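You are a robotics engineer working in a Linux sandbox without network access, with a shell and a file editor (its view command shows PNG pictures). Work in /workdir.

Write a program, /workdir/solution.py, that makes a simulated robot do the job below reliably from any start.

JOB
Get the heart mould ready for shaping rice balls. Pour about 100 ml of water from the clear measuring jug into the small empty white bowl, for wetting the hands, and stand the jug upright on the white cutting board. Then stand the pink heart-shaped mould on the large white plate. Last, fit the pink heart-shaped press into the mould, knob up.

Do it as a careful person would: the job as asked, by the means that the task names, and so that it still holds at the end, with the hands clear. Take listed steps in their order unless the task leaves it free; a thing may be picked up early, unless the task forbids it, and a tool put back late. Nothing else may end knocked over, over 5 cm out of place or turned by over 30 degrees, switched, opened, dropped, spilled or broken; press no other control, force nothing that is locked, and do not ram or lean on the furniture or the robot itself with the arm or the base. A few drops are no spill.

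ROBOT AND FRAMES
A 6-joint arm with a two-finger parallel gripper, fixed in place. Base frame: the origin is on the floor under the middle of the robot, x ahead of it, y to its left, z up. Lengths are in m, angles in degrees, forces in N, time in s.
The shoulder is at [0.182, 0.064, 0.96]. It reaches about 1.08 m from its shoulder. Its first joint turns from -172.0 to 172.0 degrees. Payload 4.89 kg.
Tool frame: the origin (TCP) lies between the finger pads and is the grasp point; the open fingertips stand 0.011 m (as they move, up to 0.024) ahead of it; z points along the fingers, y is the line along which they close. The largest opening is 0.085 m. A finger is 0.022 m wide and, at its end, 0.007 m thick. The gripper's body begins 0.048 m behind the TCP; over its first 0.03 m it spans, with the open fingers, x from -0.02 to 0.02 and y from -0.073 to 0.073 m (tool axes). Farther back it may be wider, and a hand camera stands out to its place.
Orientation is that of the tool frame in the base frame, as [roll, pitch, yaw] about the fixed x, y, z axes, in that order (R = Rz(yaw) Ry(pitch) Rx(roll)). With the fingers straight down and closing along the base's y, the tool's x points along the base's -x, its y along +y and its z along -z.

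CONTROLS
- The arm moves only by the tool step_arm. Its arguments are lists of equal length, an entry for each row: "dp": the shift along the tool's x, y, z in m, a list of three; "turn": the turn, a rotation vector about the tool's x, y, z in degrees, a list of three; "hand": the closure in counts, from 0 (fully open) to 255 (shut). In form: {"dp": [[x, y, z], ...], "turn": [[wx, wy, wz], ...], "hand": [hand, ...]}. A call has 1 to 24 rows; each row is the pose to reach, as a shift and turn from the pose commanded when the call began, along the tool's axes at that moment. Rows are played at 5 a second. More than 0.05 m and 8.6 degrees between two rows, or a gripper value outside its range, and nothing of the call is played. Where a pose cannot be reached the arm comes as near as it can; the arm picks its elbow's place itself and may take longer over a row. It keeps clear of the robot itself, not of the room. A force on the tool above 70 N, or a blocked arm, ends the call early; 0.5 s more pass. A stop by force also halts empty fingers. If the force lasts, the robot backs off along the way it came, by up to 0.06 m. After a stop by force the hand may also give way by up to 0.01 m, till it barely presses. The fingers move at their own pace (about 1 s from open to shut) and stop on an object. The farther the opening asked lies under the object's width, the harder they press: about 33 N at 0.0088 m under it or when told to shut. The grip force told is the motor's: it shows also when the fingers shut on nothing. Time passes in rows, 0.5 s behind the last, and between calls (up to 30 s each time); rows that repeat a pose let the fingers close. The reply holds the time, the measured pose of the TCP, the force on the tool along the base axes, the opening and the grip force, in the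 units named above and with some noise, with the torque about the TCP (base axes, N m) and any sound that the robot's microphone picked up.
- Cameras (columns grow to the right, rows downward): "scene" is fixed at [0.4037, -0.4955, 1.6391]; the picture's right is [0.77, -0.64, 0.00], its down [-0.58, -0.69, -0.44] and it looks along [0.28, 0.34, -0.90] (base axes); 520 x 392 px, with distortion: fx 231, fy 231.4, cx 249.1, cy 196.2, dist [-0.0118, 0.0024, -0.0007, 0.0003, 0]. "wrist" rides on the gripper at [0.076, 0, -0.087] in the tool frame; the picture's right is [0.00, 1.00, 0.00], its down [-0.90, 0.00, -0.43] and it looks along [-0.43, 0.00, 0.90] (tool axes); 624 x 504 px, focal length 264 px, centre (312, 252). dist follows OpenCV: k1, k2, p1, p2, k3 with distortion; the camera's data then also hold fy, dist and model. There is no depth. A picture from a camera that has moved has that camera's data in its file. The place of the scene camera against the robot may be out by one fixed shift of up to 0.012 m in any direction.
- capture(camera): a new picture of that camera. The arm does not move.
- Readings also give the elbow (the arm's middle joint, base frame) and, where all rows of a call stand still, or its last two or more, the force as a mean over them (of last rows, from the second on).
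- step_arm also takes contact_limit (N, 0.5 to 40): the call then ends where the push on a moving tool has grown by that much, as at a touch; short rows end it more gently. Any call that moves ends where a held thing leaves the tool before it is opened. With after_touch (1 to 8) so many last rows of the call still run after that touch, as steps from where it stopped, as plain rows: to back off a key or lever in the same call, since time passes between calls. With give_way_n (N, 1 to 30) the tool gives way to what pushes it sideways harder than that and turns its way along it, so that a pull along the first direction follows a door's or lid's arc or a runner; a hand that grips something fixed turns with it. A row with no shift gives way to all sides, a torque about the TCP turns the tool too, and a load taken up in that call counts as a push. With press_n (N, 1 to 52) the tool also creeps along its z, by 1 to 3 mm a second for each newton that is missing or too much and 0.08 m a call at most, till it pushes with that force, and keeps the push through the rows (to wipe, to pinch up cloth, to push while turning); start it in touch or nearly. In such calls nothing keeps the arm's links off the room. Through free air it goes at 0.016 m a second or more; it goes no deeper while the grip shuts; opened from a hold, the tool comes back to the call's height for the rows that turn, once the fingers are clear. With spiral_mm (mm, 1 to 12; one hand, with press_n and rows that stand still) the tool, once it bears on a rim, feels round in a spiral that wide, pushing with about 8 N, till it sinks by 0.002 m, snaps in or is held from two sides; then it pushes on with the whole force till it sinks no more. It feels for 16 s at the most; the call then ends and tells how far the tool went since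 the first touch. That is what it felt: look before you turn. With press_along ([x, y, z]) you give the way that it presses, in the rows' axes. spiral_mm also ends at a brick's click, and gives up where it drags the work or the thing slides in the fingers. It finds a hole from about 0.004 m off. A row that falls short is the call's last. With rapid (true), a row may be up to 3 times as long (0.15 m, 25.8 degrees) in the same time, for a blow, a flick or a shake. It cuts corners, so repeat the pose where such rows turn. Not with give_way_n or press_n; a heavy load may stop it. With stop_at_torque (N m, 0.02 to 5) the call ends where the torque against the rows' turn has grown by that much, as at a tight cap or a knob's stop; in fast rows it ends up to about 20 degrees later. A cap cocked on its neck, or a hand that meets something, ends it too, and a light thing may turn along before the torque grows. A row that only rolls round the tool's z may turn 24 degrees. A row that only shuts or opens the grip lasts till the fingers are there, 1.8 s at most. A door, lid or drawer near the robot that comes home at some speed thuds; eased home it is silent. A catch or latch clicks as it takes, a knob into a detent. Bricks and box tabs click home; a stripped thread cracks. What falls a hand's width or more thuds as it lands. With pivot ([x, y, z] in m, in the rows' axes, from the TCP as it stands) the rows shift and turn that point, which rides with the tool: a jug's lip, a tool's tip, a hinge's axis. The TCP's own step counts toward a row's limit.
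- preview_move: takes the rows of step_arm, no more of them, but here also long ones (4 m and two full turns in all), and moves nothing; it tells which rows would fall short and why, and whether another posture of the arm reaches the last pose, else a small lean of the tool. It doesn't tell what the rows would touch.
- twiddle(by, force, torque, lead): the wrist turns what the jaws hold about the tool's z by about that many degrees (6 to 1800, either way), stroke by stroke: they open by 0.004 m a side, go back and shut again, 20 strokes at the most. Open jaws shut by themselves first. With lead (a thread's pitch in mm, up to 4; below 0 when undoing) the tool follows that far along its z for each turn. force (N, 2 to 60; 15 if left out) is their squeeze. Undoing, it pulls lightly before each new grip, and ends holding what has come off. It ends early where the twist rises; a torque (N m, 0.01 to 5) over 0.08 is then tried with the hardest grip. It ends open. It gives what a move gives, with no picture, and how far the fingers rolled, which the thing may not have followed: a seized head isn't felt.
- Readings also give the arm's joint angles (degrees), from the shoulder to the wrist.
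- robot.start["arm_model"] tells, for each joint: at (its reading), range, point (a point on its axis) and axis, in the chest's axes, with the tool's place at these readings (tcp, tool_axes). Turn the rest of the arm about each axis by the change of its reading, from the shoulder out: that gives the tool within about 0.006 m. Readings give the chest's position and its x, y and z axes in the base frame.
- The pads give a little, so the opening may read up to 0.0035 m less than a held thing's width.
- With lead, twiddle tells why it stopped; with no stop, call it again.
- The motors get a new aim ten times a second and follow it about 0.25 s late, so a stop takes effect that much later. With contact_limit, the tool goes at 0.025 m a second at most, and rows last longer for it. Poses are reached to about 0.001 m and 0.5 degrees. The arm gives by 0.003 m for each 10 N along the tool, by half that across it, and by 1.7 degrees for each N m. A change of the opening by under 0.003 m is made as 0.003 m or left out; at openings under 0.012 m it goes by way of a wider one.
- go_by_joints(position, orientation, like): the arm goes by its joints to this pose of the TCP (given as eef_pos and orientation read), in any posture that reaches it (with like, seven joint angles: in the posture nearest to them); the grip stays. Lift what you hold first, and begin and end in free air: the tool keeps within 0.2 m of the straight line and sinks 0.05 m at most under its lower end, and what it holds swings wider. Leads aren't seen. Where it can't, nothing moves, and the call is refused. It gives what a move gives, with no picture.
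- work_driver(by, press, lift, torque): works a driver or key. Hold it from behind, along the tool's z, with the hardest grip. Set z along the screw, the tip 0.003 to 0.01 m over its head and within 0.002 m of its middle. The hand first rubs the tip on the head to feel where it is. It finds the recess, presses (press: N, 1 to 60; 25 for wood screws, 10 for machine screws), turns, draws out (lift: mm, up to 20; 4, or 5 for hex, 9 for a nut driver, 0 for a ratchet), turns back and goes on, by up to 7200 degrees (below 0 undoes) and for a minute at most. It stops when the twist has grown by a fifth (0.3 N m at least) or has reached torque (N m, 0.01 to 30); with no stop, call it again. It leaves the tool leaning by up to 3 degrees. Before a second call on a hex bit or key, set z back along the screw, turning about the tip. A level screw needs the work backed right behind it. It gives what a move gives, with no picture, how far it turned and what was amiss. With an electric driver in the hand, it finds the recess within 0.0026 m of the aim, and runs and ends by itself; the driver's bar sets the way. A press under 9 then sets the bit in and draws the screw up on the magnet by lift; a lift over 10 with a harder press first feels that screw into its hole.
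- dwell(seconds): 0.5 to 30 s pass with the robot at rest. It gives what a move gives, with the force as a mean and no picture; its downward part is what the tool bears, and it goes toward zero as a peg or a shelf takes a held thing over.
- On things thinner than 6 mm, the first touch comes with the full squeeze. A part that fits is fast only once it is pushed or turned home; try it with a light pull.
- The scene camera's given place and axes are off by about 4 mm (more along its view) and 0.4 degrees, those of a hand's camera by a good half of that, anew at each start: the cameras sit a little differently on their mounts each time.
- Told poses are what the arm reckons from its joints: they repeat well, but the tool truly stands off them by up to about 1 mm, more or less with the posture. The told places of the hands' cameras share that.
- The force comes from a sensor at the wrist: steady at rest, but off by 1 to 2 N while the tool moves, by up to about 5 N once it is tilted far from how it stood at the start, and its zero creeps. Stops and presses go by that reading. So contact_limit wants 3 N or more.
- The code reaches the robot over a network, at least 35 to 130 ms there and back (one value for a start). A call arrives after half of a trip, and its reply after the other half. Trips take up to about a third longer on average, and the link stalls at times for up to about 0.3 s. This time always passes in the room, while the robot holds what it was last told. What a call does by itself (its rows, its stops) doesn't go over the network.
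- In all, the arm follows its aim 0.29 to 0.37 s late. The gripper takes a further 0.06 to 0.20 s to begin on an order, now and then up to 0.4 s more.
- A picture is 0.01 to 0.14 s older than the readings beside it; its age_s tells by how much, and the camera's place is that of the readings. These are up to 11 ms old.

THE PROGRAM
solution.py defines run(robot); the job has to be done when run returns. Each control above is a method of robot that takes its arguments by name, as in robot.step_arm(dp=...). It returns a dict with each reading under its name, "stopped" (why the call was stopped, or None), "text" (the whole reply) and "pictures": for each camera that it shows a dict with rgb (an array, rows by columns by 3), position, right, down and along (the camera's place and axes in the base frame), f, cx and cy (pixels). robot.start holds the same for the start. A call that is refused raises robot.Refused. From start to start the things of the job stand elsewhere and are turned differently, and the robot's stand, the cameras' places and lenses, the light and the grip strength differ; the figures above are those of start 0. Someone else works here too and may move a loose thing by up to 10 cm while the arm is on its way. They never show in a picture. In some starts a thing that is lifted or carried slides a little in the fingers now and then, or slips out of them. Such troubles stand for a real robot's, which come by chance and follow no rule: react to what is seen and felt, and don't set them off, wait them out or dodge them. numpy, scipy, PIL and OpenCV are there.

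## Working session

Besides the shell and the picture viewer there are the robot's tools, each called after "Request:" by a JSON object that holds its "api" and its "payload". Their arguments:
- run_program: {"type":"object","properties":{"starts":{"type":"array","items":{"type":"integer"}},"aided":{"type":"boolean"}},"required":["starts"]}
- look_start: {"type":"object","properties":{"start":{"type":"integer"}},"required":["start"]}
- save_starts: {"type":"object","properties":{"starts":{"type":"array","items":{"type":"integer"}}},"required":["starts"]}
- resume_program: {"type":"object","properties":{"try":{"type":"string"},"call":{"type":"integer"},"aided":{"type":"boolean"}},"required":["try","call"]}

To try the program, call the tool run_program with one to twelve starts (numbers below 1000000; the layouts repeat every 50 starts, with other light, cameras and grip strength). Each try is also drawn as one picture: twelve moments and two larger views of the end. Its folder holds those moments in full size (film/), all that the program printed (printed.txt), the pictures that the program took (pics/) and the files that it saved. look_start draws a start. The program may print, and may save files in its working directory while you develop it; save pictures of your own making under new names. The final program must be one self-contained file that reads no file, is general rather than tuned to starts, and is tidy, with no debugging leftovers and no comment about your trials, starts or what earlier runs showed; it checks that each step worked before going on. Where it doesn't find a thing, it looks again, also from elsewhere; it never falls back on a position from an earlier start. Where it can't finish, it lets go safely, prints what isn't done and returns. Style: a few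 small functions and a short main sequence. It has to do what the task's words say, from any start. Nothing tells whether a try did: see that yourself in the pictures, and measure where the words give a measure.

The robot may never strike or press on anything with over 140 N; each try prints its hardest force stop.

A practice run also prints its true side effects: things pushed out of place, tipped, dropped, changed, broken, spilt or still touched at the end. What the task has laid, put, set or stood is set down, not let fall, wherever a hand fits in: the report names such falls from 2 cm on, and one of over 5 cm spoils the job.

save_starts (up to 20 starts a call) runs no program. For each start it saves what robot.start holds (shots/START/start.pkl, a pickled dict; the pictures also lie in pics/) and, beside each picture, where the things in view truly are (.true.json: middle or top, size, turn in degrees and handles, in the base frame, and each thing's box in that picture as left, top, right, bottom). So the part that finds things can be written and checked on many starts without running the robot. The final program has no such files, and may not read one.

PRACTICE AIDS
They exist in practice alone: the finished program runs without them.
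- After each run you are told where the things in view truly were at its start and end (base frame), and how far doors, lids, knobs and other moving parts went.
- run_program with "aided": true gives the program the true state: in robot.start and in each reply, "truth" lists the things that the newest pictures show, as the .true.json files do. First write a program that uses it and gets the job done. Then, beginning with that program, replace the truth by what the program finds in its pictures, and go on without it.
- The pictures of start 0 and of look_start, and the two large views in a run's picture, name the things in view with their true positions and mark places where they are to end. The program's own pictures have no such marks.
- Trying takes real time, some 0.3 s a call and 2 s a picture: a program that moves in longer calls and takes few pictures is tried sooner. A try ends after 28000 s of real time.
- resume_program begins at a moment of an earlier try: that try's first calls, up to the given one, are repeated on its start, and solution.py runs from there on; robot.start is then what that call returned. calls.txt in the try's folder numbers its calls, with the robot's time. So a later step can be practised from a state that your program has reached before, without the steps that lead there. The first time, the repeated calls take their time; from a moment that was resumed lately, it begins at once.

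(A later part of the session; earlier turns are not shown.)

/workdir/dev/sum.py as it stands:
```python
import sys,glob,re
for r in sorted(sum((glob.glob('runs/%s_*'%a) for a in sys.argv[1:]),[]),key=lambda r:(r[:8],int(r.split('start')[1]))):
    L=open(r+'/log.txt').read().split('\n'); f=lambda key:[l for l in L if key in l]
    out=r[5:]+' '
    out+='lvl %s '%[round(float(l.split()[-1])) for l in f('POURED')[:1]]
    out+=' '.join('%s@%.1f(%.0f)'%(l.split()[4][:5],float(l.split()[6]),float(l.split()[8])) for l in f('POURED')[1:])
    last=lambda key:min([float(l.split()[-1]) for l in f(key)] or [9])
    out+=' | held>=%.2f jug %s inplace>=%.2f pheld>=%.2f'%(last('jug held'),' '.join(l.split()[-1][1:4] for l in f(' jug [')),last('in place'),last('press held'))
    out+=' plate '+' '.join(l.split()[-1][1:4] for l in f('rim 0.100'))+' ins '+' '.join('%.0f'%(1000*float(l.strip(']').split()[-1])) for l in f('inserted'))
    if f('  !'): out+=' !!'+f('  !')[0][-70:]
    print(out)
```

Request:
{"api": "run_program", "payload": {"starts": [101,102,103,76,109,110,111,112,113,114,115,116]}}

```text
start 101: the program ran to its end; ended at 205 s after 116 calls; force stops 0; side effects: none; picture: runs/029_start101/film.png
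truly, at the start (base frame, m): measuring jug middle [0.563, -0.302, 0.972], turned -145.0 degrees; small rice bowl middle [0.583, -0.082, 0.93], turned -160.0 degrees; board top [0.815, 0.03, 0.911], turned -88.0 degrees; heart rice mould middle [0.575, 0.073, 0.918], turned -77.0 degrees; serving plate top [0.795, -0.335, 0.906], turned -90.0 degrees; heart rice press middle [0.558, 0.368, 0.928], turned 71.0 degrees; heart mould top [0.576, 0.073, 0.9], turned -77.0 degrees
truly, at the end (base frame, m): measuring jug middle [0.824, 0.017, 0.983], turned -59.0 degrees; heart rice mould middle [0.795, -0.337, 0.924], turned -72.0 degrees; serving plate top [0.795, -0.335, 0.906], turned -90.0 degrees; heart rice press middle [0.794, -0.337, 0.934], turned -71.0 degrees; heart mould top [0.796, -0.337, 0.906], turned -72.0 degrees; serving plate middle [0.795, -0.335, 0.91], turned -90.0 degrees; lunch box catch middle [0.973, -0.37, 0.944], turned to 0.0 degrees (shut 0.0, open 100.0); lunch box lid middle [1.047, -0.365, 0.967], turned to -0.0 degrees (shut 0.0, open 105.0); lunch box middle [1.05, -0.365, 0.921], turned -86.0 degrees; right unit drawer middle [0.627, -0.25, 0.78], slid to 0.0 (shut 0.0, open 0.475)
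truly, parts that move: lunch box catch turns from 0 (shut) to 100 (open) degrees: 0 at the start, 0 to 0 on the way, 0 at the end; right unit drawer slides from 0 (shut) to 475 (open) mm: 0 at the start, 0 to 0 on the way, 0 at the end; lunch box lid turns from 0 (shut) to 105 (open) degrees: -0 at the start, -0 to -0 on the way, -0 at the end
fit_press: the press or the mould is not seen well
Done, with about 100 ml in the bowl.

start 102: the program ran to its end; ended at 205 s after 114 calls; force stops 0; side effects: none; picture: runs/029_start102/film.png
truly, at the start (base frame, m): measuring jug middle [0.512, -0.317, 0.972], turned -100.0 degrees; small rice bowl middle [0.483, -0.138, 0.93], turned -96.0 degrees; board top [0.765, 0.03, 0.911], turned -89.0 degrees; heart rice mould middle [0.429, 0.108, 0.918], turned 154.0 degrees; serving plate top [0.727, -0.388, 0.906], turned 177.0 degrees; heart rice press middle [0.394, 0.223, 0.928], turned 91.0 degrees; heart mould top [0.429, 0.107, 0.9], turned 154.0 degrees
truly, at the end (base frame, m): measuring jug middle [0.776, 0.019, 0.983], turned -62.0 degrees; small rice bowl middle [0.483, -0.138, 0.93], turned -96.0 degrees; heart rice mould middle [0.725, -0.389, 0.924], turned 103.0 degrees; serving plate top [0.727, -0.388, 0.906], turned 177.0 degrees; heart rice press middle [0.725, -0.388, 0.934], turned 103.0 degrees; heart mould top [0.725, -0.389, 0.906], turned 103.0 degrees; serving plate middle [0.727, -0.388, 0.91], turned 177.0 degrees; lunch box middle [1.0, -0.365, 0.921], turned -86.0 degrees; right unit drawer middle [0.577, -0.25, 0.78], slid to 0.0 (shut 0.0, open 0.475)
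truly, parts that move: right unit drawer slides from 0 (shut) to 475 (open) mm: 0 at the start, 0 to 0 on the way, 0 at the end; lunch box catch turns from 0 (shut) to 100 (open) degrees: 0 at the start, 0 to 0 on the way, 0 at the end; right middle cupboard door turns from 0 (shut) to 108 (open) degrees: 0 at the start, 0 to 0 on the way, 0 at the end; lunch box lid turns from 0 (shut) to 105 (open) degrees: -0 at the start, -0 to -0 on the way, -0 at the end
fit_press: it has moved, or something is in the way
Done, with about 111 ml in the bowl.

start 103: the program ran to its end; ended at 172 s after 94 calls; force stops 0; side effects: none; picture: runs/029_start103/film.png
truly, at the start (base frame, m): measuring jug middle [0.438, -0.346, 0.972], turned 104.0 degrees; small rice bowl middle [0.466, -0.056, 0.93], turned -116.0 degrees; board top [0.765, 0.08, 0.911], turned -89.0 degrees; heart rice mould middle [0.476, 0.158, 0.918], turned 91.0 degrees; serving plate top [0.694, -0.241, 0.906], turned -8.0 degrees; heart rice press middle [0.442, 0.264, 0.928], turned -108.0 degrees; heart mould top [0.475, 0.158, 0.9], turned 91.0 degrees
truly, at the end (base frame, m): measuring jug middle [0.774, 0.069, 0.983], turned -59.0 degrees; small rice bowl middle [0.466, -0.056, 0.93], turned -116.0 degrees; heart rice mould middle [0.693, -0.24, 0.924], turned 25.0 degrees; serving plate top [0.694, -0.241, 0.906], turned -8.0 degrees; heart rice press middle [0.692, -0.239, 0.934], turned 25.0 degrees; heart mould top [0.692, -0.239, 0.906], turned 25.0 degrees; serving plate middle [0.694, -0.241, 0.91], turned -8.0 degrees; lunch box catch middle [0.923, -0.321, 0.944], turned to 0.0 degrees (shut 0.0, open 100.0); dip dish middle [0.88, -0.195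, 0.913], turned -90.0 degrees; lunch box lid middle [0.997, -0.315, 0.967], turned to -0.0 degrees (shut 0.0, open 105.0); lunch box middle [1.0, -0.315, 0.921], turned -86.0 degrees; nori strip middle [0.998, -0.135, 0.905], its own corners [[0.95, -0.119, 0.904], [0.95, -0.152, 0.904], [1.045, -0.152, 0.904], [1.045, -0.119, 0.904]], 100% lying open; nori strip middle [1.0, -0.085, 0.905], its own corners [[0.954, -0.065, 0.904], [0.951, -0.097, 0.904], [1.046, -0.106, 0.904], [1.049, -0.073, 0.904]], 100% lying open; nori tray middle [1.0, -0.085, 0.906], turned -93.0 degrees; right unit drawer middle [0.577, -0.2, 0.78], slid to 0.0 (shut 0.0, open 0.475); nori strip middle [1.002, -0.035, 0.905], its own corners [[0.955, -0.018, 0.904], [0.954, -0.051, 0.904], [1.049, -0.053, 0.904], [1.05, -0.02, 0.904]], 100% lying open
truly, parts that move: right unit drawer slides from 0 (shut) to 475 (open) mm: 0 at the start, 0 to 0 on the way, 0 at the end; lunch box catch turns from 0 (shut) to 100 (open) degrees: 0 at the start, 0 to 0 on the way, 0 at the end; lunch box lid turns from 0 (shut) to 105 (open) degrees: -0 at the start, -0 to -0 on the way, -0 at the end
Done, with about 97 ml in the bowl.

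start 76: the program ran to its end; ended at 207 s after 114 calls; force stops 0; side effects: none; picture: runs/029_start76/film.png
truly, at the start (base frame, m): measuring jug middle [0.526, -0.239, 0.972], turned 108.0 degrees; small rice bowl middle [0.423, 0.009, 0.93], turned 76.0 degrees; board top [0.765, 0.08, 0.911], turned -89.0 degrees; heart rice mould middle [0.467, 0.194, 0.918], turned 95.0 degrees; serving plate top [0.798, -0.367, 0.906], turned -99.0 degrees; heart rice press middle [0.397, 0.383, 0.928], turned 122.0 degrees; heart mould top [0.466, 0.194, 0.9], turned 95.0 degrees
truly, at the end (base frame, m): measuring jug middle [0.772, 0.066, 0.983], turned -60.0 degrees; small rice bowl middle [0.423, 0.009, 0.93], turned 76.0 degrees; board top [0.765, 0.08, 0.911], turned -89.0 degrees; heart rice mould middle [0.805, -0.364, 0.924], turned 20.0 degrees; serving plate top [0.798, -0.367, 0.906], turned -99.0 degrees; heart rice press middle [0.804, -0.365, 0.934], turned 20.0 degrees; heart mould top [0.804, -0.363, 0.906], turned 20.0 degrees; serving plate middle [0.798, -0.367, 0.91], turned -99.0 degrees; lunch box catch middle [0.923, -0.321, 0.944], turned to 0.0 degrees (shut 0.0, open 100.0); lunch box lid middle [0.997, -0.315, 0.967], turned to -0.0 degrees (shut 0.0, open 105.0); dip dish middle [0.88, -0.195, 0.913], turned -90.0 degrees; lunch box middle [1.0, -0.315, 0.921], turned -86.0 degrees; nori strip middle [0.998, -0.135, 0.905], its own corners [[0.95, -0.119, 0.904], [0.95, -0.152, 0.904], [1.045, -0.152, 0.904], [1.045, -0.119, 0.904]], 100% lying open
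truly, parts that move: lunch box catch turns from 0 (shut) to 100 (open) degrees: 0 at the start, 0 to 0 on the way, 0 at the end; right unit drawer slides from 0 (shut) to 475 (open) mm: 0 at the start, 0 to 0 on the way, 0 at the end; lunch box lid turns from 0 (shut) to 105 (open) degrees: -0 at the start, -0 to -0 on the way, -0 at the end
Done, with about 97 ml in the bowl.

start 109: the program ran to its end; ended at 171 s after 93 calls; force stops 0; side effects: none; picture: runs/029_start109/film.png
truly, at the start (base frame, m): measuring jug middle [0.495, -0.341, 0.972], turned -179.0 degrees; small rice bowl middle [0.481, -0.059, 0.93], turned -108.0 degrees; board top [0.815, 0.08, 0.911], turned -89.0 degrees; heart rice mould middle [0.519, 0.099, 0.918], turned -21.0 degrees; serving plate top [0.795, -0.285, 0.906], turned -90.0 degrees; heart rice press middle [0.556, 0.5, 0.928], turned -26.0 degrees; heart mould top [0.519, 0.1, 0.9], turned -21.0 degrees
truly, at the end (base frame, m): measuring jug middle [0.823, 0.064, 0.983], turned -61.0 degrees; small rice bowl middle [0.481, -0.059, 0.93], turned -108.0 degrees; board top [0.815, 0.08, 0.911], turned -89.0 degrees; heart rice mould middle [0.796, -0.285, 0.924], turned -68.0 degrees; serving plate top [0.795, -0.285, 0.906], turned -90.0 degrees; heart rice press middle [0.795, -0.286, 0.934], turned -68.0 degrees; heart mould top [0.797, -0.284, 0.906], turned -68.0 degrees; serving plate middle [0.795, -0.285, 0.91], turned -90.0 degrees; lunch box catch middle [0.973, -0.321, 0.944], turned to 0.0 degrees (shut 0.0, open 100.0); dip dish middle [0.93, -0.195, 0.913], turned -90.0 degrees; lunch box lid middle [1.047, -0.315, 0.967], turned to -0.0 degrees (shut 0.0, open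 105.0); lunch box middle [1.05, -0.315, 0.921], turned -86.0 degrees; right unit drawer middle [0.627, -0.2, 0.78], slid to 0.0 (shut 0.0, open 0.475); nori strip middle [1.05, -0.085, 0.905], its own corners [[1.004, -0.065, 0.904], [1.001, -0.097, 0.904], [1.096, -0.106, 0.904], [1.099, -0.073, 0.904]], 100% lying open; nori tray middle [1.05, -0.085, 0.906], turned -93.0 degrees
truly, parts that move: right unit drawer slides from 0 (shut) to 475 (open) mm: 0 at the start, 0 to 0 on the way, 0 at the end; lunch box lid turns from 0 (shut) to 105 (open) degrees: -0 at the start, -0 to -0 on the way, -0 at the end; lunch box catch turns from 0 (shut) to 100 (open) degrees: 0 at the start, 0 to 0 on the way, 0 at the end; kitchen scale tare button slides from 0 (shut) to 2 (open) mm: -0 at the start, -0 to -0 on the way, -0 at the end
Done, with about 102 ml in the bowl.

start 110: the program ran to its end; ended at 181 s after 95 calls; force stops 0; side effects: none; picture: runs/029_start110/film.png
truly, at the start (base frame, m): measuring jug middle [0.472, -0.324, 0.972], turned 45.0 degrees; small rice bowl middle [0.478, 0.065, 0.93], turned -174.0 degrees; board top [0.765, 0.13, 0.911], turned -89.0 degrees; heart rice mould middle [0.406, 0.415, 0.918], turned 53.0 degrees; serving plate top [0.719, -0.326, 0.907], turned -91.0 degrees; heart rice press middle [0.53, 0.336, 0.928], turned -69.0 degrees; heart mould top [0.405, 0.416, 0.9], turned 53.0 degrees; serving plate middle [0.719, -0.326, 0.911], turned -91.0 degrees
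truly, at the end (base frame, m): measuring jug middle [0.775, 0.116, 0.983], turned -60.0 degrees; small rice bowl middle [0.478, 0.065, 0.93], turned -174.0 degrees; heart rice mould middle [0.719, -0.326, 0.925], turned 21.0 degrees; serving plate top [0.719, -0.326, 0.907], turned -91.0 degrees; heart rice press middle [0.719, -0.327, 0.935], turned 21.0 degrees; heart mould top [0.719, -0.326, 0.907], turned 21.0 degrees; serving plate middle [0.719, -0.326, 0.911], turned -91.0 degrees; lunch box catch middle [0.923, -0.271, 0.944], turned to 0.0 degrees (shut 0.0, open 100.0); lunch box lid middle [0.997, -0.265, 0.967], turned to -0.0 degrees (shut 0.0, open 105.0); lunch box middle [1.0, -0.265, 0.921], turned -86.0 degrees; dip dish middle [0.88, -0.145, 0.913], turned -90.0 degrees; nori strip middle [0.998, -0.085, 0.905], its own corners [[0.95, -0.069, 0.904], [0.95, -0.102, 0.904], [1.045, -0.102, 0.904], [1.045, -0.069, 0.904]], 100% lying open; nori strip middle [1.0, -0.035, 0.905], its own corners [[0.954, -0.015, 0.904], [0.951, -0.047, 0.904], [1.046, -0.056, 0.904], [1.049, -0.023, 0.904]], 100% lying open; nori tray middle [1.0, -0.035, 0.906], turned -93.0 degrees; right unit drawer middle [0.577, -0.15, 0.78], slid to 0.0 (shut 0.0, open 0.475)
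truly, parts that move: right unit drawer slides from 0 (shut) to 475 (open) mm: 0 at the start, 0 to 0 on the way, 0 at the end; lunch box catch turns from 0 (shut) to 100 (open) degrees: 0 at the start, 0 to 0 on the way, 0 at the end; right middle cupboard door turns from 0 (shut) to 108 (open) degrees: 0 at the start, 0 to 0 on the way, 0 at the end; lunch box lid turns from 0 (shut) to 105 (open) degrees: -0 at the start, -0 to -0 on the way, -0 at the end
Done, with about 99 ml in the bowl.

start 111: the program ran to its end; ended at 182 s after 104 calls; force stops 0; side effects: none; picture: runs/029_start111/film.png
truly, at the start (base frame, m): measuring jug middle [0.446, -0.312, 0.972], turned -105.0 degrees; small rice bowl middle [0.5, 0.058, 0.93], turned -125.0 degrees; board top [0.815, 0.13, 0.911], turned -88.0 degrees; heart rice mould middle [0.436, 0.32, 0.918], turned 75.0 degrees; serving plate top [0.777, -0.198, 0.906], turned 2.0 degrees; heart rice press middle [0.564, 0.409, 0.928], turned -136.0 degrees; heart mould top [0.435, 0.32, 0.9], turned 75.0 degrees
truly, at the end (base frame, m): measuring jug middle [0.824, 0.115, 0.983], turned -60.0 degrees; small rice bowl middle [0.5, 0.058, 0.93], turned -125.0 degrees; heart rice mould middle [0.778, -0.195, 0.924], turned 32.0 degrees; serving plate top [0.777, -0.198, 0.906], turned 2.0 degrees; heart rice press middle [0.777, -0.195, 0.934], turned 31.0 degrees; heart mould top [0.778, -0.194, 0.906], turned 32.0 degrees; serving plate middle [0.777, -0.198, 0.91], turned 2.0 degrees; lunch box catch middle [0.973, -0.27, 0.944], turned to 0.0 degrees (shut 0.0, open 100.0); dip dish middle [0.93, -0.145, 0.913], turned -90.0 degrees; lunch box lid middle [1.047, -0.265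, 0.967], turned to -0.0 degrees (shut 0.0, open 105.0); lunch box middle [1.05, -0.265, 0.921], turned -86.0 degrees; nori strip middle [1.048, -0.085, 0.905], its own corners [[1.0, -0.069, 0.904], [1.0, -0.101, 0.904], [1.095, -0.101, 0.904], [1.095, -0.069, 0.904]], 100% lying open; nori strip middle [1.05, -0.035, 0.905], its own corners [[1.004, -0.014, 0.904], [1.001, -0.047, 0.904], [1.096, -0.056, 0.904], [1.099, -0.023, 0.904]], 100% lying open; nori tray middle [1.05, -0.035, 0.906], turned -93.0 degrees; right unit drawer middle [0.627, -0.15, 0.78], slid to 0.0 (shut 0.0, open 0.475); nori strip middle [1.052, 0.015, 0.905], its own corners [[1.005, 0.032, 0.904], [1.004, -0.001, 0.904], [1.099, -0.002, 0.904], [1.1, 0.031, 0.904]], 100% lying open
truly, parts that move: right unit drawer slides from 0 (shut) to 475 (open) mm: 0 at the start, 0 to 0 on the way, 0 at the end; right middle cupboard door turns from 0 (shut) to 108 (open) degrees: 0 at the start, 0 to 0 on the way, 0 at the end; lunch box catch turns from 0 (shut) to 100 (open) degrees: 0 at the start, 0 to 0 on the way, 0 at the end; lunch box lid turns from 0 (shut) to 105 (open) degrees: -0 at the start, -0 to -0 on the way, -0 at the end
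stand_mould: it has moved, or something is in the way
Done, with about 103 ml in the bowl.

start 112: the program ran to its end; ended at 547 s after 261 calls; force stops 0; side effects: none; picture: runs/029_start112/film.png
truly, at the start (base frame, m): measuring jug middle [0.495, -0.267, 0.972], turned -173.0 degrees; small rice bowl middle [0.474, -0.059, 0.93], turned 6.0 degrees; board top [0.815, 0.08, 0.911], turned -88.0 degrees; heart rice mould middle [0.439, 0.092, 0.918], turned 41.0 degrees; serving plate top [0.73, -0.26, 0.906], turned -89.0 degrees; heart rice press middle [0.495, 0.24, 0.928], turned 144.0 degrees; heart mould top [0.438, 0.093, 0.9], turned 41.0 degrees
truly, at the end (base frame, m): measuring jug middle [0.495, -0.269, 0.972], turned -171.0 degrees; small rice bowl middle [0.474, -0.059, 0.93], turned 6.0 degrees; board top [0.815, 0.08, 0.911], turned -88.0 degrees; heart rice mould middle [0.439, 0.092, 0.918], turned 41.0 degrees; serving plate top [0.73, -0.26, 0.906], turned -89.0 degrees; heart rice press middle [0.495, 0.24, 0.928], turned 144.0 degrees; heart mould top [0.438, 0.093, 0.9], turned 41.0 degrees; serving plate middle [0.73, -0.26, 0.91], turned -89.0 degrees; right unit drawer middle [0.627, -0.2, 0.78], slid to 0.0 (shut 0.0, open 0.475)
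truly, parts that move: right unit drawer slides from 0 (shut) to 475 (open) mm: 0 at the start, 0 to 0 on the way, 0 at the end
survey: not all the things are to be seen
stand_jug: it met no support
stand_jug: the jug is not to be seen
stand_jug: the jug is not to be seen
stand_jug: the jug is not to be seen
stand_jug: the jug is not to be seen
stand_jug: it met no support
stand_jug: it met no support
stand_jug: it met no support
Not done: the jug on the board, the mould on the plate, the press in the mould

start 113: the program ran to its end; ended at 193 s after 107 calls; force stops 0; side effects: none; picture: runs/029_start113/film.png
truly, at the start (base frame, m): measuring jug middle [0.497, -0.218, 0.972], turned -7.0 degrees; small rice bowl middle [0.52, -0.003, 0.93], turned -162.0 degrees; board top [0.815, 0.08, 0.911], turned -89.0 degrees; heart rice mould middle [0.574, 0.134, 0.918], turned -83.0 degrees; serving plate top [0.762, -0.303, 0.906], turned 170.0 degrees; heart rice press middle [0.588, 0.527, 0.928], turned -34.0 degrees; heart mould top [0.575, 0.134, 0.9], turned -83.0 degrees
truly, at the end (base frame, m): measuring jug middle [0.823, 0.066, 0.983], turned -60.0 degrees; small rice bowl middle [0.52, -0.003, 0.93], turned -162.0 degrees; board top [0.815, 0.08, 0.911], turned -89.0 degrees; heart rice mould middle [0.767, -0.304, 0.924], turned -156.0 degrees; heart rice press middle [0.768, -0.304, 0.934], turned -157.0 degrees; serving plate middle [0.762, -0.303, 0.91], turned 170.0 degrees; lunch box catch middle [0.973, -0.321, 0.944], turned to 0.0 degrees (shut 0.0, open 100.0); lunch box lid middle [1.047, -0.315, 0.967], turned to -0.0 degrees (shut 0.0, open 105.0); lunch box middle [1.05, -0.315, 0.921], turned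 -86.0 degrees; right unit drawer middle [0.627, -0.2, 0.78], slid to 0.0 (shut 0.0, open 0.475)
truly, parts that move: right unit drawer slides from 0 (shut) to 475 (open) mm: 0 at the start, 0 to 0 on the way, 0 at the end; lunch box catch turns from 0 (shut) to 100 (open) degrees: 0 at the start, 0 to 0 on the way, 0 at the end; lunch box lid turns from 0 (shut) to 105 (open) degrees: -0 at the start, -0 to -0 on the way, -0 at the end
Done, with about 101 ml in the bowl.

start 114: the program ran to its end; ended at 175 s after 94 calls; force stops 0; side effects: none; picture: runs/029_start114/film.png
truly, at the start (base frame, m): measuring jug middle [0.504, -0.2, 0.972], turned 67.0 degrees; small rice bowl middle [0.434, 0.154, 0.93], turned 90.0 degrees; board top [0.815, 0.13, 0.911], turned -89.0 degrees; heart rice mould middle [0.429, 0.03, 0.918], turned -169.0 degrees; serving plate top [0.755, -0.261, 0.906], turned 2.0 degrees; heart rice press middle [0.535, 0.43, 0.928], turned -83.0 degrees; heart mould top [0.429, 0.029, 0.9], turned -169.0 degrees; serving plate middle [0.755, -0.261, 0.91], turned 2.0 degrees
truly, at the end (base frame, m): measuring jug middle [0.824, 0.117, 0.983], turned -60.0 degrees; heart rice mould middle [0.753, -0.262, 0.924], turned 112.0 degrees; serving plate top [0.755, -0.261, 0.906], turned 2.0 degrees; heart rice press middle [0.753, -0.261, 0.934], turned 112.0 degrees; heart mould top [0.752, -0.262, 0.906], turned 112.0 degrees; serving plate middle [0.755, -0.261, 0.91], turned 2.0 degrees; lunch box catch middle [0.973, -0.271, 0.944], turned to 0.0 degrees (shut 0.0, open 100.0); lunch box lid middle [1.047, -0.265, 0.967], turned to -0.0 degrees (shut 0.0, open 105.0); dip dish middle [0.93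, -0.145, 0.913], turned -90.0 degrees; lunch box middle [1.05, -0.265, 0.921], turned -86.0 degrees; nori strip middle [1.048, -0.085, 0.905], its own corners [[1.0, -0.069, 0.904], [1.0, -0.102, 0.904], [1.095, -0.102, 0.904], [1.095, -0.069, 0.904]], 100% lying open; nori strip middle [1.05, -0.035, 0.905], its own corners [[1.004, -0.015, 0.904], [1.001, -0.047, 0.904], [1.096, -0.056, 0.904], [1.099, -0.023, 0.904]], 100% lying open; nori tray middle [1.05, -0.035, 0.906], turned -93.0 degrees; right unit drawer middle [0.627, -0.15, 0.78], slid to 0.0 (shut 0.0, open 0.475); nori strip middle [1.052, 0.015, 0.905], its own corners [[1.005, 0.032, 0.904], [1.004, -0.001, 0.904], [1.099, -0.003, 0.904], [1.1, 0.03, 0.904]], 100% lying open
truly, parts that move: right unit drawer slides from 0 (shut) to 475 (open) mm: 0 at the start, 0 to 0 on the way, 0 at the end; lunch box catch turns from 0 (shut) to 100 (open) degrees: 0 at the start, 0 to 0 on the way, 0 at the end; lunch box lid turns from 0 (shut) to 105 (open) degrees: -0 at the start, -0 to -0 on the way, -0 at the end
Done, with about 106 ml in the bowl.

start 115: the program ran to its end; ended at 180 s after 94 calls; force stops 0; side effects: none; picture: runs/029_start115/film.png
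truly, at the start (base frame, m): measuring jug middle [0.539, -0.258, 0.972], turned 40.0 degrees; small rice bowl middle [0.489, 0.083, 0.93], turned -118.0 degrees; board top [0.802, 0.109, 0.911], turned 87.0 degrees; heart rice mould middle [0.501, 0.252, 0.918], turned 51.0 degrees; serving plate top [0.795, -0.235, 0.906], turned -90.0 degrees; heart rice press middle [0.514, 0.414, 0.928], turned 111.0 degrees; heart mould top [0.5, 0.253, 0.9], turned 51.0 degrees; triangle rice press middle [0.737, 0.41, 0.928], turned -90.0 degrees
truly, at the end (base frame, m): measuring jug middle [0.81, 0.097, 0.983], turned -60.0 degrees; small rice bowl middle [0.489, 0.083, 0.93], turned -118.0 degrees; heart rice mould middle [0.794, -0.232, 0.924], turned 30.0 degrees; serving plate top [0.795, -0.235, 0.906], turned -90.0 degrees; heart rice press middle [0.793, -0.231, 0.934], turned 30.0 degrees; heart mould top [0.793, -0.231, 0.906], turned 30.0 degrees; serving plate middle [0.795, -0.235, 0.91], turned -90.0 degrees; lunch box catch middle [0.973, -0.271, 0.944], turned to 0.0 degrees (shut 0.0, open 100.0); dip dish middle [0.93, -0.145, 0.913], turned -90.0 degrees; lunch box lid middle [1.047, -0.265, 0.967], turned to -0.0 degrees (shut 0.0, open 105.0); lunch box middle [1.05, -0.265, 0.921], turned -86.0 degrees; right unit drawer middle [0.627, -0.15, 0.78], slid to 0.0 (shut 0.0, open 0.475); nori tray middle [1.05, -0.035, 0.906], turned -93.0 degrees
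truly, parts that move: right unit drawer slides from 0 (shut) to 475 (open) mm: 0 at the start, 0 to 0 on the way, 0 at the end; lunch box catch turns from 0 (shut) to 100 (open) degrees: 0 at the start, 0 to 0 on the way, 0 at the end; right middle cupboard door turns from 0 (shut) to 108 (open) degrees: 0 at the start, 0 to 0 on the way, 0 at the end; lunch box lid turns from 0 (shut) to 105 (open) degrees: -0 at the start, -0 to -0 on the way, -0 at the end
Done, with about 102 ml in the bowl.

start 116: the program ran to its end; ended at 349 s after 221 calls; force stops 0; side effects: heart mould was dropped, not set down; picture: runs/029_start116/film.png
truly, at the start (base frame, m): measuring jug middle [0.469, -0.237, 0.972], turned 73.0 degrees; small rice bowl middle [0.545, 0.055, 0.93], turned -107.0 degrees; board top [0.815, 0.13, 0.911], turned -89.0 degrees; heart rice mould middle [0.482, 0.23, 0.918], turned 5.0 degrees; serving plate top [0.743, -0.225, 0.906], turned 165.0 degrees; heart rice press middle [0.432, 0.455, 0.928], turned -98.0 degrees; heart mould top [0.482, 0.231, 0.9], turned 5.0 degrees
truly, at the end (base frame, m): measuring jug middle [0.827, 0.117, 0.983], turned -62.0 degrees; small rice bowl middle [0.549, 0.077, 0.93], turned -82.0 degrees; board top [0.815, 0.13, 0.911], turned -89.0 degrees; heart rice mould middle [0.345, 0.008, 0.018], turned -99.0 degrees; serving plate top [0.743, -0.225, 0.906], turned 165.0 degrees; heart rice press middle [0.432, 0.455, 0.928], turned -98.0 degrees; heart mould top [0.345, 0.008, 0.0], turned -99.0 degrees; serving plate middle [0.743, -0.225, 0.91], turned 165.0 degrees
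truly, parts that move: right unit drawer slides from 0 (shut) to 475 (open) mm: 0 at the start, 0 to 0 on the way, 0 at the end; right middle cupboard door turns from 0 (shut) to 108 (open) degrees: 0 at the start, 0 to 0 on the way, 0 at the end
pour_water: the jug has slid too far in the fingers
stand_mould: what was held slipped
stand_mould: the mould is not to be seen
stand_mould: the mould is not to be seen
stand_mould: the mould is not to be seen
stand_mould: the mould is not to be seen
stand_mould: the mould is not to be seen
stand_mould: the mould is not to be seen
stand_mould: the mould is not to be seen
Not done: the mould on the plate, the press in the mould
```

```bash
cd /workdir && python dev/sum.py 029 | cut -c1-60,150-; echo; head -70 runs/029_start112/log.txt | cut -c1-130
```

```text
029_start76 lvl [211] 11.20@65.8(180) 42.95@68.5(181) 96.61@6 .65 .61 ins 36 1
029_start101 lvl [202] 44.10@66.6(205) 100.0@71.7(203) | hel0
029_start102 lvl [224] 39.74@64.8(222) 110.6@70.1(230) | hel0
029_start103 lvl [189] 36.41@67.7(183) 96.82@73.8(178) | hel
029_start109 lvl [183] 48.64@68.2(190) 101.9@73.1(190) | hel
029_start110 lvl [207] 19.45@66.2(184) 98.88@73.7(181) | hel
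029_start111 lvl [187] 51.94@67.9(197) 103.4@72.5(198) | hel
029_start112 lvl [212] 58.42@65.8(228) 104.6@69.5(231) | hel27 .27 .31 .31 .55 .22 .33 .37 .22 .32 .30 .17 .40 .21 .40 .11 .34 .19 .34 .18 .51 .16 .35 .17 .39 .25 .17 .35 .29 .51 .42 .29 .20 .54 .29 .19 .49 .19 .19 inplace>=9.00 pheld>=9.00 plate .54 ins 
029_start113 lvl [247] 10.33@63.0(216) 44.85@65.5(218) 101.198 .85 ins 0
029_start114 lvl [215] 35.17@65.5(208) 105.5@71.4(212) | hel
029_start115 lvl [223] 43.05@64.9(224) 101.7@69.9(224) | hel
029_start116 lvl [209] 0@0.0(209) 44.83@66.0(212) 100.8@71.1s  !! 153.4 c82 p28   ! heard: thud

   0.0 c0 p-1 mount [-0.0002  0.0002 -0.0006] 0.556
   0.0 c0 p-1 STEP survey
  10.6 c6 p2 rim 0.059 [ 0.8721 -0.1813] 0.421
  10.6 c6 p2 rim 0.100 [ 0.7314 -0.2584] 0.545
  10.6 c6 p2 board [  0.3381  -0.4779 124.4886] 0.529
  23.2 c12 p5 rim 0.059 [0.4117 0.0893] 0.488
  23.2 c12 p5 board [  0.3801  -0.559  180.9732] 0.763
  35.1 c18 p8 rim 0.059 [0.3385 0.0097] 0.469
  35.1 c18 p8 PRINT survey: not all the things are to be seen
  40.5 c21 p8 STEP survey
  49.7 c27 p11 rim 0.059 [ 0.4744 -0.0585] 0.523
  49.7 c27 p11 spot [ 0.5107 -0.2664] 0.374
  49.7 c27 p11 best [0.4369 0.0949 0.9   ] 41.173 0.954
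  49.7 c27 p11 best [0.4369 0.0949 0.9   ] 41.173 0.954
  49.7 c27 p11 best [0.5072 0.2224 0.9   ] -149.146 0.263
  49.7 c27 p11 best [0.484  0.2187 0.9125] -100.851 0.475
  49.7 c27 p11 best [0.4389 0.0904 0.9   ] 42.026 0.955
  49.7 c27 p11 best [0.5086 0.2333 0.9   ] -55.415 0.378
  49.7 c27 p11 best [0.5003 0.2403 0.9125] 57.807 0.690
  49.7 c27 p11 rim 0.107 [ 0.3711 -0.5275] 0.320
  49.7 c27 p11 clutter [array([0.8853, 0.363 , 0.92  ])]
  49.7 c27 p11 STEP pour_water
  58.6 c29 p12 spot [ 0.5103 -0.2641] 0.430
  58.6 c29 p12 jug [  0.5271  -0.2443 133.4891] 0.199
  61.7 c31 p13 spot [ 0.3474 -0.2078] 0.356
  61.7 c31 p13 jug [  0.3674  -0.2091 145.4955] 0.369
  65.3 c33 p14 spot [ 0.512  -0.2641] 0.269
  65.3 c33 p14 jug [  0.5113  -0.2633 188.0442] 0.160
  70.5 c35 p15 spot [0.7875 0.3521] 0.226
  70.5 c35 p15 jug [ 0.7715  0.3721 49.5595] 0.174
  74.3 c37 p16 spot [ 0.5126 -0.2677] 0.330
  74.3 c37 p16 jug [   0.5093   -0.2645 -174.443 ] 0.429
  78.5 c39 p17 spot [ 0.5101 -0.2641] 0.515
  78.5 c39 p17 jug [  0.5086  -0.2637 188.4151] 0.230
  82.2 c41 p18 spot [ 0.5117 -0.264 ] 0.488
  82.2 c41 p18 jug [   0.5103   -0.2635 -144.4275] 0.384
  85.5 c43 p19 spot [ 0.5102 -0.2644] 0.739
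  85.5 c43 p19 jug [   0.51    -0.264 -172.814] 0.578
  91.8 c46 p20 jug [   0.5099   -0.2639 -170.7151] 0.479
  96.0 c48 p21 jug [   0.511    -0.2644 -171.9031] 0.198
  98.5 c49 p21 gap 0.003
 101.2 c50 p21 level [ 0.5105 -0.2644  0.0332  0.051 ] 0.406
 103.6 c52 p22 rim 0.059 [ 0.4735 -0.0585] 0.540
 103.6 c52 p22 jug held [ 0.2186  0.2094  0.2943  0.063   0.0853 -0.0066] 0.322
 103.6 c52 p22 POURED 0 tilt 0 water 211.980
 109.7 c55 p23 jug held [ 0.2793  0.3038  0.2978 -0.1077  0.1516  0.643 ] 0.600
 113.9 c57 p24 jug held [0.092  0.4591 0.368  0.0615 0.1909 0.6262] 0.594
 115.7 c59 p25 jug held [ 0.1815  0.422   0.329  -0.0904  0.2417  0.9178] 0.549
 123.9 c63 p26 rim 0.059 [ 0.4735 -0.0582] 0.619
 123.9 c63 p26 jug held [0.1682 0.3297 0.13   0.0625 0.0995 0.0811] 0.338
 123.9 c65 p28 bowl water [ 0.4736 -0.0583  0.0228] 0.839
 123.9 c65 p28 POURED 58.425 tilt 65.785 water 228.405
 130.5 c68 p29 jug held [ 0.3163  0.3561  0.2529 -0.0231  0.13    0.4697] 0.620
 134.7 c70 p30 jug held [ 0.1866  0.4988  0.2958 -0.0445  0.2077  0.9115] 0.566
 136.5 c72 p31 jug held [ 0.2084  0.4754  0.2503 -0.0449  0.2267  0.8619] 0.562
 145.1 c76 p32 rim 0.059 [ 0.4725 -0.0579] 0.512
 145.1 c76 p32 jug held [ 0.1575  0.29    0.0779 -0.0134  0.1048  0.1623] 0.297
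 145.1 c78 p34 bowl water [ 0.4732 -0.0577  0.0305] 0.539
 145.1 c78 p34 POURED 104.649 tilt 69.523 water 231.054
 145.1 c78 p34 STEP stand_jug
 150.7 c80 p35 board [  0.2674  -0.6721 123.0552] 0.681
 157.6 c82 p35 set down [-0.0002 -0.0004 -0.0199]
 157.6 c82 p35 PRINT stand_jug: it met no support
 176.5 c88 p35   stopped stopped in row 14: the force on the tool changed b [0.4601, -0.2435, 1.0045] [0.0, 0.1, -2.7] 0.003
 176.5 c88 p35 set down [-0.0004  0.0001  0.0003]
 180.0 c90 p35 STEP stand_jug
 185.2 c93 p36 spot [ 0.5123 -0.2669] 0.401
 185.2 c93 p36 jug [  0.5083  -0.2662 189.9195] 0.298
 188.3 c95 p37 spot [ 0.5119 -0.2663] 0.478
 188.3 c95 p37 jug [  0.5083  -0.2664 189.4834] 0.390
```

```bash
cd /workdir && sed -n '/STEP stand_jug/,$p' runs/029_start116/log.txt | head -28 | cut -c1-140; grep -E "rim 0.059" runs/029_start116/log.txt
```

```text
 122.8 c64 p23 STEP stand_jug
 127.4 c66 p24 board [ 0.8173  0.1295 91.6865] 0.973
 132.6 c68 p24   stopped stopped in row 12: the force on the tool changed b [0.8129, 0.0746, 1.0312] [0.9, 0.7, -2.6] 0.003
 132.6 c68 p24 set down [-0.0002  0.0004  0.0087]
 137.2 c72 p25 jug [  0.8191   0.1303 -63.7076] 0.401
 137.2 c72 p25 STEP stand_mould
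 140.0 c74 p26 best [0.4825 0.2289 0.9   ] 4.711 1.000
 144.1 c77 p27 in place 0.981
 147.0 c79 p28 in place 0.999
 149.3 c80 p28 gap 0.003
 151.1 c81 p28 route [ 0.406   0.1239  0.4178 -0.0027] 0.073 0
 153.4 c82 p28   stopped stopped in row 8: the held thing left the tool; th [0.413, 0.048, 0.9753] [-0.2, 0.1, -0.2] 0.000
 153.4 c82 p28   ! heard: thud
 153.4 c82 p28 PRINT stand_mould: what was held slipped
 158.4 c85 p28 STEP stand_mould
 162.0 c88 p29 best None 0 0
 163.7 c90 p30 best None 0 0
 166.2 c92 p31 best [0.4323 0.4346 0.9   ] 34.952 0.460
 169.3 c94 p32 best [0.4417 0.4595 0.9   ] 126.137 0.560
 172.2 c96 p33 best [ 0.3956 -0.1833  0.9   ] -104.069 0.178
 176.5 c98 p34 best [0.4388 0.4594 0.9   ] 131.187 0.667
 179.3 c100 p35 best None 0 0
 181.8 c102 p36 best None 0 0
 181.8 c102 p36 PRINT stand_mould: the mould is not to be seen
 186.0 c105 p36 STEP stand_mould
 188.7 c107 p37 best None 0 0
 190.4 c109 p38 best None 0 0
 193.0 c111 p39 best [0.4328 0.4348 0.9   ] 28.801 0.469
   7.8 c6 p2 rim 0.059 [0.5453 0.0538] 0.944
  44.8 c18 p6 rim 0.059 [0.5492 0.0765] 0.970
  46.1 c20 p7 rim 0.059 [0.5483 0.0768] 0.948
  84.0 c38 p11 rim 0.059 [0.5482 0.076 ] 0.973
 103.0 c49 p15 rim 0.059 [0.549  0.0762] 0.971
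 122.8 c62 p21 rim 0.059 [0.5491 0.0763] 0.967
```

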